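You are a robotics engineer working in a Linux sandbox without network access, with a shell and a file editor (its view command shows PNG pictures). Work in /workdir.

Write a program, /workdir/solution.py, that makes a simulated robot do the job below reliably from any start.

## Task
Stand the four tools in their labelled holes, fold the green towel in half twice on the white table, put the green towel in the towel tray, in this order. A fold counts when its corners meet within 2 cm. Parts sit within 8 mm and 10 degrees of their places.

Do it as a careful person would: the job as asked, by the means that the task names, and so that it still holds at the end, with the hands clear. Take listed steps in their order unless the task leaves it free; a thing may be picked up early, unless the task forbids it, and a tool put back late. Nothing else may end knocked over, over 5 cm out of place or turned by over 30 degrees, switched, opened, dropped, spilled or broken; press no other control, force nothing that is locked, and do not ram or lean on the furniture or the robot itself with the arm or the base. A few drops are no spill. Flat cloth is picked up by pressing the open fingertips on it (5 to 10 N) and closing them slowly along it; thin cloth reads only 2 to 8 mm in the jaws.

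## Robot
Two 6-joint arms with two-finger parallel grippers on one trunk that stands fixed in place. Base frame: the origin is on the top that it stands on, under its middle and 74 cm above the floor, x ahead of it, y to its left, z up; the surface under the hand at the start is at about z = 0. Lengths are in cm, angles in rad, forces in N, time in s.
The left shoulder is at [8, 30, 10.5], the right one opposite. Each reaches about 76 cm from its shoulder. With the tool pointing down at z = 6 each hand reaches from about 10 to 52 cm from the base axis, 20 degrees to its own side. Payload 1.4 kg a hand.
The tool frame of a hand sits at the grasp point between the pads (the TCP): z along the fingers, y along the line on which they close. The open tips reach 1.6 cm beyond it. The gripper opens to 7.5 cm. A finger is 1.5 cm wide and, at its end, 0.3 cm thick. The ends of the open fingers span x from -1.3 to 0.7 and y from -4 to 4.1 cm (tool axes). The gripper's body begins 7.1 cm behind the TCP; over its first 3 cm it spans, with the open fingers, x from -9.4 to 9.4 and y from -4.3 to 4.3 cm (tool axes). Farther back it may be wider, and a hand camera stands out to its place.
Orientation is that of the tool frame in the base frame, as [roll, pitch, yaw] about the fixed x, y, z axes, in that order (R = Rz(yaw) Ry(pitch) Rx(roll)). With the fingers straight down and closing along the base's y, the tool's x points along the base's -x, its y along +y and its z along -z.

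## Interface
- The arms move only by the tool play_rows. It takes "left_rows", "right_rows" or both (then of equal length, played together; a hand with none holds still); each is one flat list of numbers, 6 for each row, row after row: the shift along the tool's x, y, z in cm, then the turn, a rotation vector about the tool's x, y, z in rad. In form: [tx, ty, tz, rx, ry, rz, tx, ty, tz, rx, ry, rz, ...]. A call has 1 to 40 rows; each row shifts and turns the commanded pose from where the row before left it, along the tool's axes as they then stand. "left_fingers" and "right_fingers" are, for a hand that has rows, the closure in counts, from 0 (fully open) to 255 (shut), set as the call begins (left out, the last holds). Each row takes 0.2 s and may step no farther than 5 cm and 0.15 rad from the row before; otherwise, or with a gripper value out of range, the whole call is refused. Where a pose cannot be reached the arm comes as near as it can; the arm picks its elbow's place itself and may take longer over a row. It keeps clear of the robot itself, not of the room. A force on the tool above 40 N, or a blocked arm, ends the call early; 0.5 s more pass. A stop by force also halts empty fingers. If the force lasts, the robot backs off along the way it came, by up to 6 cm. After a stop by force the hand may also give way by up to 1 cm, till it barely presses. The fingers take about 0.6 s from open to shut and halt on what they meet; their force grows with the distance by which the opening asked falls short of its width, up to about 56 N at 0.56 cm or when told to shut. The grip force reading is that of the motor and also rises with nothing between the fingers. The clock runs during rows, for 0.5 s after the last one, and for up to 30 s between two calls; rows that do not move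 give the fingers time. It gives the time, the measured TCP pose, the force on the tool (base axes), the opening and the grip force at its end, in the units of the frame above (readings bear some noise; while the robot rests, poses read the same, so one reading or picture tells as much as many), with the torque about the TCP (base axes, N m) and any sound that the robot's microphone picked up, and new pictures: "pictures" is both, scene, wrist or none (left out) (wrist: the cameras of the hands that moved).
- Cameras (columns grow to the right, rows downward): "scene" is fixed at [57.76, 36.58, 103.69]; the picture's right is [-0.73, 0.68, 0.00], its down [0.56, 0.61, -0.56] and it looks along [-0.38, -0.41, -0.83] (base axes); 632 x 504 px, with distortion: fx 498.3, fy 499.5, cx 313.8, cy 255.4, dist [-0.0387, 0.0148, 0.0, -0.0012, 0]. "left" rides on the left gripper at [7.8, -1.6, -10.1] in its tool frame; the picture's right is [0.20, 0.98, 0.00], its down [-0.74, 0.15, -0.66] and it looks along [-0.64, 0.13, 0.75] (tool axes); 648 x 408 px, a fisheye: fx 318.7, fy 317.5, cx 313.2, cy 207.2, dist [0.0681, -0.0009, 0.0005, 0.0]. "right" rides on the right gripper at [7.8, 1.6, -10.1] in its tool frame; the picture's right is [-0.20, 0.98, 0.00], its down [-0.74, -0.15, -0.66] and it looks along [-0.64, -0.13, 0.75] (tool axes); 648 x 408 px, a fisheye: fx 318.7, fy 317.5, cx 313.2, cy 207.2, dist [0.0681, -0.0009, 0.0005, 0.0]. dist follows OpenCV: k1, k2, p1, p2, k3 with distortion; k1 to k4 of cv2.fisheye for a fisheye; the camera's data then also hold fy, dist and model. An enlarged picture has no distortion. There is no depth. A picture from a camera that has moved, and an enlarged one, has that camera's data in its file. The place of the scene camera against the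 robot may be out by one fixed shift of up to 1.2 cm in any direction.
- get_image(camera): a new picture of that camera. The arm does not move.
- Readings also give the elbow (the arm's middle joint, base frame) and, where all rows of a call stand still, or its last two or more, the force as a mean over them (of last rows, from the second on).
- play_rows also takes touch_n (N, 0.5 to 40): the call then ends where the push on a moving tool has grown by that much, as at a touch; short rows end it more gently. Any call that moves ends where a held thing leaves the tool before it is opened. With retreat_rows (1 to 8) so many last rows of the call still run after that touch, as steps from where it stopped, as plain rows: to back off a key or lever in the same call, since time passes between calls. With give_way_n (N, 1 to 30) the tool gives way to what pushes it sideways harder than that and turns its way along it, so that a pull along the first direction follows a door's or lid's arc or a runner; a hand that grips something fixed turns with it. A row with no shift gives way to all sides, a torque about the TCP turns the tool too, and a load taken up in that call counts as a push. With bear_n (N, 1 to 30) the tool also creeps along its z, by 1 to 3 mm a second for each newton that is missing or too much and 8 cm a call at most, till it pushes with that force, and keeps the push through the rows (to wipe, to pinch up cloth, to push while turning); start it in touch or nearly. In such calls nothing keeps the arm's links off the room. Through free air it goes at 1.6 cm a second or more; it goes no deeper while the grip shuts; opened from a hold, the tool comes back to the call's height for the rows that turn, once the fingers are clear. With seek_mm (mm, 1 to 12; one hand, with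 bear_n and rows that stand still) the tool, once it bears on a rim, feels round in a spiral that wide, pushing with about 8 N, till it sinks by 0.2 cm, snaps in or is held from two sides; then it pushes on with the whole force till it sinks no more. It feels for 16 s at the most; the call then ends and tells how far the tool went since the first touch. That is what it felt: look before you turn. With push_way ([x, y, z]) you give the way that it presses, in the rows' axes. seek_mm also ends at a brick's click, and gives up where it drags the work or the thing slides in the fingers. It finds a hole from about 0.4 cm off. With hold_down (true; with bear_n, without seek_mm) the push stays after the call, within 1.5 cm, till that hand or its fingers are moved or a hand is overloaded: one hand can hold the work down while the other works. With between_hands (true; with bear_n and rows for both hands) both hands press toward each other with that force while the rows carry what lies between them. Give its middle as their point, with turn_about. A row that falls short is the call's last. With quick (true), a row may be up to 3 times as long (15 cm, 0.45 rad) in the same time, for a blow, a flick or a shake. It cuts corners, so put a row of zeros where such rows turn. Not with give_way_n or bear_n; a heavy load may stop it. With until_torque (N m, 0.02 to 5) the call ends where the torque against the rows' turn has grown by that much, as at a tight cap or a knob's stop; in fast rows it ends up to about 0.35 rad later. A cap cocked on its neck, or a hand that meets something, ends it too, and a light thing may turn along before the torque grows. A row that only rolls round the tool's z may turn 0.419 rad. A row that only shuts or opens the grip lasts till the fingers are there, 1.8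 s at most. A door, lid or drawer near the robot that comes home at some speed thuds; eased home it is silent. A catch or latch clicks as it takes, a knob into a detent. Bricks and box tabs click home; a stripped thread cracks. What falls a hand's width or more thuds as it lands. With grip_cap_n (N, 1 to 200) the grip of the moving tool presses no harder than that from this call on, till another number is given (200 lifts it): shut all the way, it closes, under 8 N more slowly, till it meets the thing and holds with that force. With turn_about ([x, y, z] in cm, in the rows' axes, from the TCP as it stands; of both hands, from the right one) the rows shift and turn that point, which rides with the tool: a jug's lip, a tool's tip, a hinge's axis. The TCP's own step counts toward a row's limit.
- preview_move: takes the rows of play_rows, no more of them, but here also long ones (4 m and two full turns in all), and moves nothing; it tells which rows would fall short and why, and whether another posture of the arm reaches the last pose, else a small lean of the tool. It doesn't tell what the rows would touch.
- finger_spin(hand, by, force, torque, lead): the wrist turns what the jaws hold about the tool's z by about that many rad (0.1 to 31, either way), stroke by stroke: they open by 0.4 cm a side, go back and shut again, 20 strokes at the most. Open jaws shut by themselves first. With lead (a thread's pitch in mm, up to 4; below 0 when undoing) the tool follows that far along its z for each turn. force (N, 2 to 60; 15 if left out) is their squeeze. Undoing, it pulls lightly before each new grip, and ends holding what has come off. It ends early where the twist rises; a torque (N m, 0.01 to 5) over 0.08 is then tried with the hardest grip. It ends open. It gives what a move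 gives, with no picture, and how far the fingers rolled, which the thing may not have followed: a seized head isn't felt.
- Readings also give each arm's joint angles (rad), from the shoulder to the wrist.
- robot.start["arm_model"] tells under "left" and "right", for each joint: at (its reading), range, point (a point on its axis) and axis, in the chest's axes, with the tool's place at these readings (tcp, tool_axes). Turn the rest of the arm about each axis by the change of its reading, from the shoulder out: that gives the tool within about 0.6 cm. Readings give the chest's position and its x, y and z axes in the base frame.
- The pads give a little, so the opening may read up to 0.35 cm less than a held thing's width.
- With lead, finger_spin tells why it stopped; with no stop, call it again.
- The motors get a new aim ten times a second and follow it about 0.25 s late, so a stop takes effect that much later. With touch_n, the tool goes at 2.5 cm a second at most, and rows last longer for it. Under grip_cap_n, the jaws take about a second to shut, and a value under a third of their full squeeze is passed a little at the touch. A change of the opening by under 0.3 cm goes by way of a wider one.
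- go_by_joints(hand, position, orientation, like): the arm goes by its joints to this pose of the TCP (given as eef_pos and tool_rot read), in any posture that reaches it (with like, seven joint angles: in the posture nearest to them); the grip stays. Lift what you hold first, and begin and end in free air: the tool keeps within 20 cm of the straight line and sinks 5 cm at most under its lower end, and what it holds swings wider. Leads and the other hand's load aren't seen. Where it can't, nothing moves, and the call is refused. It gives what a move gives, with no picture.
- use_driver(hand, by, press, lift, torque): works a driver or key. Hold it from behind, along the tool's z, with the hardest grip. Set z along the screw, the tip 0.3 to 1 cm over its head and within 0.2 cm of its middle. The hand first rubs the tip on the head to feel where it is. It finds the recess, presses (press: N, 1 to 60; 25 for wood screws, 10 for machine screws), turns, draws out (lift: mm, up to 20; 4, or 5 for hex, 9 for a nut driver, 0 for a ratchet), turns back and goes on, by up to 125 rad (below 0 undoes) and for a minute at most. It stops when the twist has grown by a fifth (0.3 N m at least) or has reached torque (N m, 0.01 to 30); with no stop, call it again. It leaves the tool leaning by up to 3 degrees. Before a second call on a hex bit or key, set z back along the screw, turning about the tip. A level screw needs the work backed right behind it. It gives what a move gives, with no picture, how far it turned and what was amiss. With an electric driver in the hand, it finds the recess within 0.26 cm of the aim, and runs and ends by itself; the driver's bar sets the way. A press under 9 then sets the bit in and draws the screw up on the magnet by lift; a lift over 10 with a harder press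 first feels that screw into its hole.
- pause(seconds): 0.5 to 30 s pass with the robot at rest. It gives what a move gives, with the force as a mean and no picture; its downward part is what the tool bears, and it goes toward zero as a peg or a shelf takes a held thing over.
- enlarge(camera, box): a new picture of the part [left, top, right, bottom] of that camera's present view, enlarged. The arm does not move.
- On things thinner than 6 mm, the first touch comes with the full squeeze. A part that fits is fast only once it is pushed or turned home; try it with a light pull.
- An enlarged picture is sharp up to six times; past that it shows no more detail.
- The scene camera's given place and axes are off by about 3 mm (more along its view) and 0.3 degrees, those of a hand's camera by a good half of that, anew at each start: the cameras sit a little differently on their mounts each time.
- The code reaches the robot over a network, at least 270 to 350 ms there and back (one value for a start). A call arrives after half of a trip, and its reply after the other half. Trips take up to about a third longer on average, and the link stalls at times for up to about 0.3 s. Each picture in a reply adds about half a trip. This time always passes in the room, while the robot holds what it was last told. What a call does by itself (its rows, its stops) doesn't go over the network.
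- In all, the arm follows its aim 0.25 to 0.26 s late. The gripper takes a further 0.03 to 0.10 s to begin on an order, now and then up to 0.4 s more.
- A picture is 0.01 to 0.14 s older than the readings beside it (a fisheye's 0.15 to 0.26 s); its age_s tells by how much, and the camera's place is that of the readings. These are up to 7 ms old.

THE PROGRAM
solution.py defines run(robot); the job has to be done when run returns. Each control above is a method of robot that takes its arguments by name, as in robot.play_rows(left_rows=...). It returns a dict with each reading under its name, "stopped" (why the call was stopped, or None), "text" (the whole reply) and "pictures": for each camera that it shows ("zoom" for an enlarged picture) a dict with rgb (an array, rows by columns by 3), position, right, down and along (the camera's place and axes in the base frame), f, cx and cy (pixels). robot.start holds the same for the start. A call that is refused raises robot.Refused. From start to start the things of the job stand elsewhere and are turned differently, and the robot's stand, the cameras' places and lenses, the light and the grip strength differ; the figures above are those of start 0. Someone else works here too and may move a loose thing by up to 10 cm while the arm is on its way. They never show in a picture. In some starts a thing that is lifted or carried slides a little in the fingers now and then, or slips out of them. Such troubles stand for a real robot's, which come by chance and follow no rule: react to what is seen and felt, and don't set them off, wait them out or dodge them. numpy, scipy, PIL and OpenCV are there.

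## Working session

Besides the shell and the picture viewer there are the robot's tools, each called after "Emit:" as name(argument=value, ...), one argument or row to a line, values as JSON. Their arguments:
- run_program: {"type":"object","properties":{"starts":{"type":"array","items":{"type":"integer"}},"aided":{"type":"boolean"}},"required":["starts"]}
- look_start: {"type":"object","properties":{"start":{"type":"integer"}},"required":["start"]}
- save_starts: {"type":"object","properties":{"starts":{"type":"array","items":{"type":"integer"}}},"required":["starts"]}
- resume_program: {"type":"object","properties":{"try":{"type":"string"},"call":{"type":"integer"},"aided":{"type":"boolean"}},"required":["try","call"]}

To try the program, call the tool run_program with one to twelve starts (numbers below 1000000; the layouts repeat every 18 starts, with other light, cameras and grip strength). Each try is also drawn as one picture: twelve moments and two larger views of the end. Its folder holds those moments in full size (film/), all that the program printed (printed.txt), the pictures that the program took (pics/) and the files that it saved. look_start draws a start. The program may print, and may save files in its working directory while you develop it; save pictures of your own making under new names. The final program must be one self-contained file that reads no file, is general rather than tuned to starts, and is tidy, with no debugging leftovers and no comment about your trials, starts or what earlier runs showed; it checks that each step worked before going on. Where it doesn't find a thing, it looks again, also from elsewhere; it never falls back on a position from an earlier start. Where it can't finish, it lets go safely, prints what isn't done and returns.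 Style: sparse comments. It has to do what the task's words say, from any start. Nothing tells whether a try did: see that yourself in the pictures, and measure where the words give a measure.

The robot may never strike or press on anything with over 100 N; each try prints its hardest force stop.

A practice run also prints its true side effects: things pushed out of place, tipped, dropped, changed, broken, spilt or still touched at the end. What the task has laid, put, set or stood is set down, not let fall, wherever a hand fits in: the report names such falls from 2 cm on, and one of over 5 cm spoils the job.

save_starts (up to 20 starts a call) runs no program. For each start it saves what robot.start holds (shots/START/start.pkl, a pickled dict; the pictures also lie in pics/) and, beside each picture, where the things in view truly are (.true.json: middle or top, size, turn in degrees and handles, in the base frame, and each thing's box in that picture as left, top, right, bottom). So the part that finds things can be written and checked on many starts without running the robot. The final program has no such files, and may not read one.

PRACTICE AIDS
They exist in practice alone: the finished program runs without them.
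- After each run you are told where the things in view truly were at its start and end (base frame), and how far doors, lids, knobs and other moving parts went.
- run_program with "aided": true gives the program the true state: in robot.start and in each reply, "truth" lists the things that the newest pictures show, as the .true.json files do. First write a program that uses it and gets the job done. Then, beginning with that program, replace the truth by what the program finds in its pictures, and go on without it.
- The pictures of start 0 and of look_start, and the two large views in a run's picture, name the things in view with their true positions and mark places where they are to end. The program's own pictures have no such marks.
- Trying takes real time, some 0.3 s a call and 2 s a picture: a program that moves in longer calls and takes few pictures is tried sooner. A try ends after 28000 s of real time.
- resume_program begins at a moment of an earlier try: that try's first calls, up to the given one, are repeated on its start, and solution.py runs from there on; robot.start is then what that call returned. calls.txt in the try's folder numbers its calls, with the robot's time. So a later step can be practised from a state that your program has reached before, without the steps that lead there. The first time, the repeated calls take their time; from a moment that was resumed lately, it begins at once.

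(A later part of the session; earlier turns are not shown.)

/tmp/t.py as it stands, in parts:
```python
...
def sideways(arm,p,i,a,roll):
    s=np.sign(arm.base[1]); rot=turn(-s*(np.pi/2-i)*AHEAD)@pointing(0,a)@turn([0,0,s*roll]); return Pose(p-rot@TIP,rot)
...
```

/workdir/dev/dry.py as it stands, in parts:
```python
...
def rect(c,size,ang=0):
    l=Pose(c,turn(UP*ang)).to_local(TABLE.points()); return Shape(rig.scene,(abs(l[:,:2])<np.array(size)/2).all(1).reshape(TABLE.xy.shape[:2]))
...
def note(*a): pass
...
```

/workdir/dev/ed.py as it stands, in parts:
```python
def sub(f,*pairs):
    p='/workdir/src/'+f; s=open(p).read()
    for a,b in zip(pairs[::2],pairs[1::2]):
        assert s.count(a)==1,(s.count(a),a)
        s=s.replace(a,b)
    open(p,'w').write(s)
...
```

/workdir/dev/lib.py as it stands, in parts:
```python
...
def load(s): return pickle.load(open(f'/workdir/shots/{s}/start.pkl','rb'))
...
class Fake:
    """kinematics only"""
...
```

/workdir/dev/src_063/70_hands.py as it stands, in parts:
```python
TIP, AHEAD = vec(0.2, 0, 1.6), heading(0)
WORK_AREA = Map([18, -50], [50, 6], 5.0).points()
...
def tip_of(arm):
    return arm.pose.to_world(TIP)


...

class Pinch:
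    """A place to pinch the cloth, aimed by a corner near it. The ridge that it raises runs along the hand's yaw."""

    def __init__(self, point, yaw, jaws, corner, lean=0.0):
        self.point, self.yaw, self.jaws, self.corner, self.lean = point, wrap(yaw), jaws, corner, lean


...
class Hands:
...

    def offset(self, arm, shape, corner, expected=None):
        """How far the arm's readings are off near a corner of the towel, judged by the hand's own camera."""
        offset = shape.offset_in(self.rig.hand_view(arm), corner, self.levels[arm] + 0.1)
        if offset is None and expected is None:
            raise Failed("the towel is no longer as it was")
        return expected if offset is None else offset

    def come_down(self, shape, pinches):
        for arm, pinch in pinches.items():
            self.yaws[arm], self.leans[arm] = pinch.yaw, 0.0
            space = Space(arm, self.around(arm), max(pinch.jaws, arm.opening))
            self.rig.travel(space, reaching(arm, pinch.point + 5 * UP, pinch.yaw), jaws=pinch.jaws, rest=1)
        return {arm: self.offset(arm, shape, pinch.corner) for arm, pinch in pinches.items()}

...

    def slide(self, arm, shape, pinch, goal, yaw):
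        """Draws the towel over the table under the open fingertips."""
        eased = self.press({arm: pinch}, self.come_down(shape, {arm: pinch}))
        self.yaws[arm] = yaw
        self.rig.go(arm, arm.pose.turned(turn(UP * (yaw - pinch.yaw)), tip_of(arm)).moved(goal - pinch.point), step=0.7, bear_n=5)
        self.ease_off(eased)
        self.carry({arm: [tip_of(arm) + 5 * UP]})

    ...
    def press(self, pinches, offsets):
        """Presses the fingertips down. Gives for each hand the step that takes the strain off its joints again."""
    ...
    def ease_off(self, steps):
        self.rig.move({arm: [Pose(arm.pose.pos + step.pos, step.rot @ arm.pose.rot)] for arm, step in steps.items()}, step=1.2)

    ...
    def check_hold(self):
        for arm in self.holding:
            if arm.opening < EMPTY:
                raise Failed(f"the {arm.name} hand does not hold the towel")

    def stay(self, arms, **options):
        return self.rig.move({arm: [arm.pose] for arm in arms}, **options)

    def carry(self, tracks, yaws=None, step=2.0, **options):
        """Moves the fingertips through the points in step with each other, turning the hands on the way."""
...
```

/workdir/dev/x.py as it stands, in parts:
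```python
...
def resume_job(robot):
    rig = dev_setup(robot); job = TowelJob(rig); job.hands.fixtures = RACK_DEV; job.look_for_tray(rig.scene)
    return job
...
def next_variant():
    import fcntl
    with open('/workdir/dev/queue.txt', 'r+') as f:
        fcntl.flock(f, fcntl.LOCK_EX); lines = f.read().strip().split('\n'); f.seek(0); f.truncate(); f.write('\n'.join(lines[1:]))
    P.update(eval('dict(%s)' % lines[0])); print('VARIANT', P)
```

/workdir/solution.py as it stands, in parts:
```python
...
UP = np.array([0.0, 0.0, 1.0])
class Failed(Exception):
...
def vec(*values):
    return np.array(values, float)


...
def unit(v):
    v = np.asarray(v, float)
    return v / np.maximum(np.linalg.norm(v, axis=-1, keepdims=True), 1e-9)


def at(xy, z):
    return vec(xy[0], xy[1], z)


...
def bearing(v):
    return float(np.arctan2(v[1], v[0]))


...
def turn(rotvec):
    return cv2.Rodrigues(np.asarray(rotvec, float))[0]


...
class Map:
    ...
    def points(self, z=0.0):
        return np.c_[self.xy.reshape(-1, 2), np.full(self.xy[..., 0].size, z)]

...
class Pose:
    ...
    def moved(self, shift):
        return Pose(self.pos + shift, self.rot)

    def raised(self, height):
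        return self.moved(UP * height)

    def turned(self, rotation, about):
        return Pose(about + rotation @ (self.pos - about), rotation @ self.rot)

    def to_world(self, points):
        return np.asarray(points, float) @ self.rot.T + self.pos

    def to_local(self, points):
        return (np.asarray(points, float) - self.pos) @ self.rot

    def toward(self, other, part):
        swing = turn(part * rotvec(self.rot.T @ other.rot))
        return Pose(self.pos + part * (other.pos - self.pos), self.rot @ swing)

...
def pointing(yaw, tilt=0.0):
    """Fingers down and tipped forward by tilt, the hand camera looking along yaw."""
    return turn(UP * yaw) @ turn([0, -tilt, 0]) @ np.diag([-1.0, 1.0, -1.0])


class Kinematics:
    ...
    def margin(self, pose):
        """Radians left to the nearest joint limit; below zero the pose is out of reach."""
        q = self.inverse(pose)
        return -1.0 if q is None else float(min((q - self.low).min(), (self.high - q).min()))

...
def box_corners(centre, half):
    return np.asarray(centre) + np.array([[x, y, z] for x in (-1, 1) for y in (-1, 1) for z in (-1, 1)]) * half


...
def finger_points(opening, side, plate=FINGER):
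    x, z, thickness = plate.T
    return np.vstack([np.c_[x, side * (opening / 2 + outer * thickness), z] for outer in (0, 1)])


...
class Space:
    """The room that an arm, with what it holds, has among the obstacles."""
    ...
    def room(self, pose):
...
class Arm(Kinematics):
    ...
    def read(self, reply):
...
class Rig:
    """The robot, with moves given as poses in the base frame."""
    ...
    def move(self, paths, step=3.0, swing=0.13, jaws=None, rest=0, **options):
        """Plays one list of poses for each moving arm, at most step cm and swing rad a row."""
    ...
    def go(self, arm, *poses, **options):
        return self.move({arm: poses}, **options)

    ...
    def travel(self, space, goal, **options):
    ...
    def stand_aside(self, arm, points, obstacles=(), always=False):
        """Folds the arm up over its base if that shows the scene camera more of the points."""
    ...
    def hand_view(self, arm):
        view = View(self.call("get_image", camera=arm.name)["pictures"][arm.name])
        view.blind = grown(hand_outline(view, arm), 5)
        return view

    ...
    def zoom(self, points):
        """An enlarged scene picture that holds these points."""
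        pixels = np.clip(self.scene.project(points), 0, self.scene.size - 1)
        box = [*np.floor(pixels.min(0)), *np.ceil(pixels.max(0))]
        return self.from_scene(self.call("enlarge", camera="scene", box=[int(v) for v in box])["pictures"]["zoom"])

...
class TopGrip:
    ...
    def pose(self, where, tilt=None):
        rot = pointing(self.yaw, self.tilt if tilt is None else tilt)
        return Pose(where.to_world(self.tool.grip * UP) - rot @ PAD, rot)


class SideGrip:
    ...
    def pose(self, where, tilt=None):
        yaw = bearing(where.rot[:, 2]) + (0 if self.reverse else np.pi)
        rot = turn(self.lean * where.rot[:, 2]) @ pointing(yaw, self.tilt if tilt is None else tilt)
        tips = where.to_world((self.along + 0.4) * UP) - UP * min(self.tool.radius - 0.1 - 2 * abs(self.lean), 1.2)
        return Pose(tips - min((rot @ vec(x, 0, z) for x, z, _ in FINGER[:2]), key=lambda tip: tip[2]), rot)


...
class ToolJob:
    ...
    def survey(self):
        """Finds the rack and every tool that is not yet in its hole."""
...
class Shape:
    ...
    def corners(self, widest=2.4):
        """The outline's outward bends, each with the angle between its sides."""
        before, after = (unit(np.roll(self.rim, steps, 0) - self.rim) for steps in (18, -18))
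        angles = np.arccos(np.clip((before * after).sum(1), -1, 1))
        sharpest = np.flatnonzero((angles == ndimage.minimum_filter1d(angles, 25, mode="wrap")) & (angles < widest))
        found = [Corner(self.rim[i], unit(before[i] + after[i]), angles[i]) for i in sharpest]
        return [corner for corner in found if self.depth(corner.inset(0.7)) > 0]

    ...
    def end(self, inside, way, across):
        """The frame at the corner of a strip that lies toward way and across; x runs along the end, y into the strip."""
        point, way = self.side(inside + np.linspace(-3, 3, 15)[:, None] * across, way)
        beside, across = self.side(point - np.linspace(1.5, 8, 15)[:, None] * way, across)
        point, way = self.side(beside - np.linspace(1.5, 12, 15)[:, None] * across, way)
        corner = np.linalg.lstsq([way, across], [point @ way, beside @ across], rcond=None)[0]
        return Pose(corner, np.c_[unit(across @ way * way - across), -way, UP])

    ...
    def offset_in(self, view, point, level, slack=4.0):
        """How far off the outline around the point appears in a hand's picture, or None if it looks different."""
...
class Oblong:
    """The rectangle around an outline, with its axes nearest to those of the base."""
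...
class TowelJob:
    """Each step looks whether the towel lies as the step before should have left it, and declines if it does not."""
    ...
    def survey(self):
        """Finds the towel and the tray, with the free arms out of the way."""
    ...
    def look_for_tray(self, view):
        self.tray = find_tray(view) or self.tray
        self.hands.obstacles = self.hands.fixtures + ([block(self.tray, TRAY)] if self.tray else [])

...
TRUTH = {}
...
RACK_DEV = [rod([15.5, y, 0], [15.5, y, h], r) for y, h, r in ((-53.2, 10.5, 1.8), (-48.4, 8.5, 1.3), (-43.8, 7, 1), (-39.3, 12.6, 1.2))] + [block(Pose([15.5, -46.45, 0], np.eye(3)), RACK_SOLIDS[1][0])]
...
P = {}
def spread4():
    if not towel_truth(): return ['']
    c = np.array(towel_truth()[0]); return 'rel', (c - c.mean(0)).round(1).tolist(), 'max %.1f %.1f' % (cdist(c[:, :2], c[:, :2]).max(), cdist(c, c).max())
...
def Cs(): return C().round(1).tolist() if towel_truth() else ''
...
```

```bash
cd /workdir && python3 - <<'E'
exec(open('/workdir/dev/ed.py').read())
sub('70_hands.py','''class Pinch:''','''def sideways(arm, point, roll=0.0, slope=0.7):
    """The hand reaching in from its own side, its jaws closing over a level cloth until the roll turns that over."""
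    side = np.sign(arm.base[1])
    for tilt in np.arange(0.1, 0.9, 0.02):
        rot = turn(side * (slope - np.pi / 2) * AHEAD) @ pointing(0, tilt) @ turn(side * roll * UP)
        if arm.margin(Pose(point - rot @ TIP, rot)) > 0.15 - 0.05 * roll:
            return Pose(point - rot @ TIP, rot)
    raise Failed(f"out of the {arm.name} hand's reach")


class Pinch:''',
'''    def offset(self, arm, shape, corner, expected=None):
        """How far the arm's readings are off near a corner of the towel, judged by the hand's own camera."""
        offset = shape.offset_in(self.rig.hand_view(arm), corner, self.levels[arm] + 0.1)
        if offset is None and expected is None:
            raise Failed("the towel is no longer as it was")
        return expected if offset is None else offset
''','''    def offset(self, arm, shape, corner, expected=None):
        """How far off a corner of the towel lies by the arm's readings, judged by the hand's own camera."""
        view, around = self.rig.hand_view(arm), 0.0 if expected is None else expected
        view.pos = view.pos - around
        offset = shape.offset_in(view, corner, self.levels[arm] + 0.1)
        if offset is None and expected is None:
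            raise Failed("the towel is no longer as it was")
        return expected if offset is None else around + offset
''',
'''    def slide(self, arm''','''    def shove(self, shape, pinches, before, after):
        """Draws the towel over the table under the open fingertips, from the frame before to the frame after."""
        eased = self.press(pinches, self.come_down(shape, pinches))
        frames = [before.toward(after, part) for part in np.linspace(0, 1, 13)[1:]]
        self.rig.move({arm: [arm.pose.turned(frame.rot @ before.rot.T, before.pos).moved(frame.pos - before.pos) for frame in frames]
                       for arm in pinches}, step=0.9, bear_n=5)
        note("shoved", [(tip_of(arm), arm.force, arm.margin(arm.pose)) for arm in pinches], Cs())
        self.ease_off(eased)
        self.yaws.update({arm: bearing(-arm.pose.rot[:, 0]) for arm in pinches})
        self.carry({arm: [tip_of(arm) + 5 * UP] for arm in pinches})

    def feel_table(self, arm):
        self.stay([arm], rest=8, bear_n=4, push_way=(-UP @ arm.pose.rot).tolist())
        self.levels[arm] = min(arm.pose.to_world(finger_points(arm.opening, side))[:, 2].min() for side in (1, -1))

    def clamp(self, shape, corners):
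        """Grips the corners that stand out over the table's edge, flat and from the sides."""
        offsets = {}
        for arm, corner in corners.items():
            above = sideways(arm, corner.to_world([-0.5, OVERHANG + 2, 5]))
            self.rig.travel(Space(arm, self.around(arm)), above, jaws=4.0)
            self.rig.go(arm, above.raised(-2.2))
            self.feel_table(arm)
            offsets[arm] = self.offset(arm, shape, corner.to_world([1, 2, 0])) + self.levels[arm] * UP
            note("felt", arm.name, offsets[arm], arm.force)
            self.rig.go(arm, above.raised(0.5))
        for stations in ([(-1.2, GRIP[1], 3)], [(-1.2, GRIP[1], 0)], [(-1, GRIP[1], 0), GRIP], [GRIP]):
            self.rig.move({arm: [sideways(arm, corner.to_world(station) + offsets[arm]) for station in stations]
                           for arm, corner in corners.items()}, step=1.0)
        dev_look(self, corners, "around")  #DEV
        self.stay(corners, jaws=0, grip_cap_n=7, rest=6)
        self.stay(corners, jaws=0, grip_cap_n=200)
        self.holding = set(corners)
        note("gripped", [arm.opening for arm in corners], Cs())
        dev_look(self, corners, "clamped")  #DEV
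        self.check_hold()
        return {arm: at(corner.to_local(tip_of(arm) - offsets[arm]), 0) for arm, corner in corners.items()}

    def wield(self, stations, step=1.5, **options):
        """Moves both hands, which reach in sideways, through stations of their fingertips, roll and slope."""
        paths = {arm: [sideways(arm, points[arm], *turns) for points, *turns in stations] for arm in self.rig.arms}
        if min(Space(arm, self.fixtures, arm.opening).room(pose) for arm, path in paths.items() for pose in path) < -0.5:
            raise Failed("no clear way for the hands")
        self.rig.move(paths, step=step, **options)
        self.check_hold()

    def unclamp(self):
        self.holding = set()
        self.rig.move({arm: [arm.pose.raised(0.4)] for arm in self.rig.arms}, jaws=1.4, rest=2)
        dev_look(self, self.rig.arms, "opened")  #DEV
        outward = {arm: unit(at(-arm.pose.rot[:, 2], 0)) for arm in self.rig.arms}
        self.rig.move({arm: [arm.pose.moved(4 * way + 0.5 * UP), arm.pose.moved(5 * way + 4 * UP)] for arm, way in outward.items()}, step=0.8)

    def slide(self, arm''')
E
cat > dev/e32.py <<'E'
def pair(job):
    job.rig.zoom(box_corners(at(TRUTH['green towel']['centre'], 6), [20, 14, 6]))
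def run(robot):
    next_variant()
    job = resume_job(robot); rig, H = job.rig, job.hands; L, R = rig.arms
    shape = job.survey(); strip = Oblong(shape); note('start', Cs())
    half = strip.size[1] / 2
    before = Pose(strip.pose.to_world([0, half, 0]), strip.pose.rot); after = Pose([50 + OVERHANG, -6, 0], turn(-np.pi / 2 * UP))
    yaw = bearing(strip.ahead)
    pinches = {L: Pinch(before.to_world([0, -10, 0]), yaw, 7.4, before.to_world([6, -1, 0])),
               R: Pinch(before.to_world([0, -31, 0]), yaw + 0.65, 7.4, before.to_world([6, 1 - 2 * half, 0]))}
    H.shove(shape, pinches, before, after)
    shape = job.survey(); strip = Oblong(shape); note('turned', strip.size, strip.pose.pos, bearing(strip.ahead), Cs())
    far, near = ({arm: shape.end(strip.pose.pos, way * strip.ahead, side * strip.leftward) for arm, side in ((L, 1), (R, -1))} for way in (1, -1))
    grips = H.clamp(shape, far); note('grips', list(grips.values()))
    tips = {arm: tip_of(arm) for arm in rig.arms}
    def both(x, z): return {arm: tips[arm] + [x, 0, z] for arm in tips}
    H.wield([(both(0, 2), 0.1), (both(-1, 10), 0.7, 0.55), (both(-13, 16), 1.5, 0.45), (both(-21, 11), 2.2, 0.65)], rest=1)
    dev_look(H, rig.arms, 'top')
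    offsets = {arm: H.offset(arm, shape, near[arm].to_world([1, 1, 0]), vec(P.get('drawn', 6), 0, 0)) for arm in tips}; note('offsets', list(offsets.values()))
    def over(back, z): return {arm: near[arm].to_world(grips[arm] + [0, back, z + H.levels[arm]]) + offsets[arm] for arm in tips}
    H.wield([(over(3.5, 3), 2.6, 0.8), (over(3, 1.5), 2.6, 0.8)])
    for arm in tips:
        H.feel_table(arm); H.levels[arm] -= 0.3
        offsets[arm] = H.offset(arm, shape, near[arm].to_world([1, 1, 0]), offsets[arm]); note('felt', H.levels[arm], offsets[arm], arm.force)
        rig.go(arm, arm.pose.raised(1.5))
    dev_look(H, [], 'short')
    for _ in range(2): H.wield([(over(0, 1.1), 2.6, 0.8)], 0.7)
    dev_look(H, rig.arms, 'low'); note([a.force for a in tips])
    H.unclamp()
    job.survey(); note('laid', Cs(), *spread4())
E
sed -i 's/^PINCH_PRESS_N, LEVEL_PRESS_N, EMPTY = .*/&\nOVERHANG, GRIP = 3.3, vec(2.5, 1.6, 0)/' src/70_hands.py
cat dev/x.py | head -5; cat dev/x.py dev/e32.py > /tmp/e.py; python3 build.py dev /tmp/e.py; printf 'a=1\n' > dev/queue.txt; grep -n "VERBOSE" solution.py
cat > /tmp/dry2.py <<'E'
exec(open('/workdir/dev/dry.py').read().split('for s in map')[0])
exec(open('/tmp/e.py').read())
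s=3; d=load(s); F=Fake(d); rig=Rig(F); J=TowelJob(rig); H=J.hands; H.fixtures=RACK_DEV; J.look_for_tray(rig.scene)
H.check_hold=lambda:0; H.offset=lambda a,s,c,e=np.zeros(3): e; H.feel_table=lambda a:0
dev_look=lambda *a: print(a[2],F.worst); next_variant=lambda:0; resume_job=lambda r:J
S=[rect([41,-16.5,0],[14.6,39.5],0.03),rect([33.5,-6,0],[39.5,14.6],0.03),None]
J.survey=lambda:([rig.stand_aside(a,WORK_AREA,H.around(a),always=True) for a in rig.arms],S.pop(0))[1]
run(None)
E
python3 /tmp/dry2.py
```

```text
VERBOSE = 2
def resume_job(robot):
    rig = dev_setup(robot); job = TowelJob(rig); job.hands.fixtures = RACK_DEV; job.look_for_tray(rig.scene)
    return job
def pic(rig, arm, what, half=9):
1707:        if VERBOSE: self.rig.zoom(box_corners(np.mean(list(points.values()), 0) * [1, 1, 0.5], [10, 12 * len(points), 15]))  #DEV
2055:VERBOSE = False
2094:    if VERBOSE:
2096:        if VERBOSE > 1: H.rig.zoom(box_corners(at(TRUTH['green towel']['centre'], 2), [12, 13, 2]))
2104:VERBOSE = 2
around 0.006965528131120502
clamped 0.006965528131120502Traceback (most recent call last):
  File "/tmp/dry2.py", line 8, in <module>
    run(None)
    ~~~^^^^^^
  File "<string>", line 45, in run
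  File "/workdir/dev/_all.py", line 1531, in wield
    raise Failed("no clear way for the hands")
Failed: no clear way for the hands
```

```bash
cd /workdir && ls && wc -l src/*.py
```

```text
build.py
dev
m.py
mont.py
pics
runs
shots
solution.py
src
start0
v
    54 src/00_head.py
    95 src/10_camera.py
    64 src/12_colour.py
   104 src/20_arm.py
    84 src/22_fit.py
   120 src/24_room.py
   148 src/30_rig.py
   146 src/40_things.py
   383 src/50_tools.py
    30 src/55_tray.py
   140 src/60_cloth.py
   362 src/70_hands.py
   257 src/80_towel.py
    21 src/90_run.py
  2008 total
```

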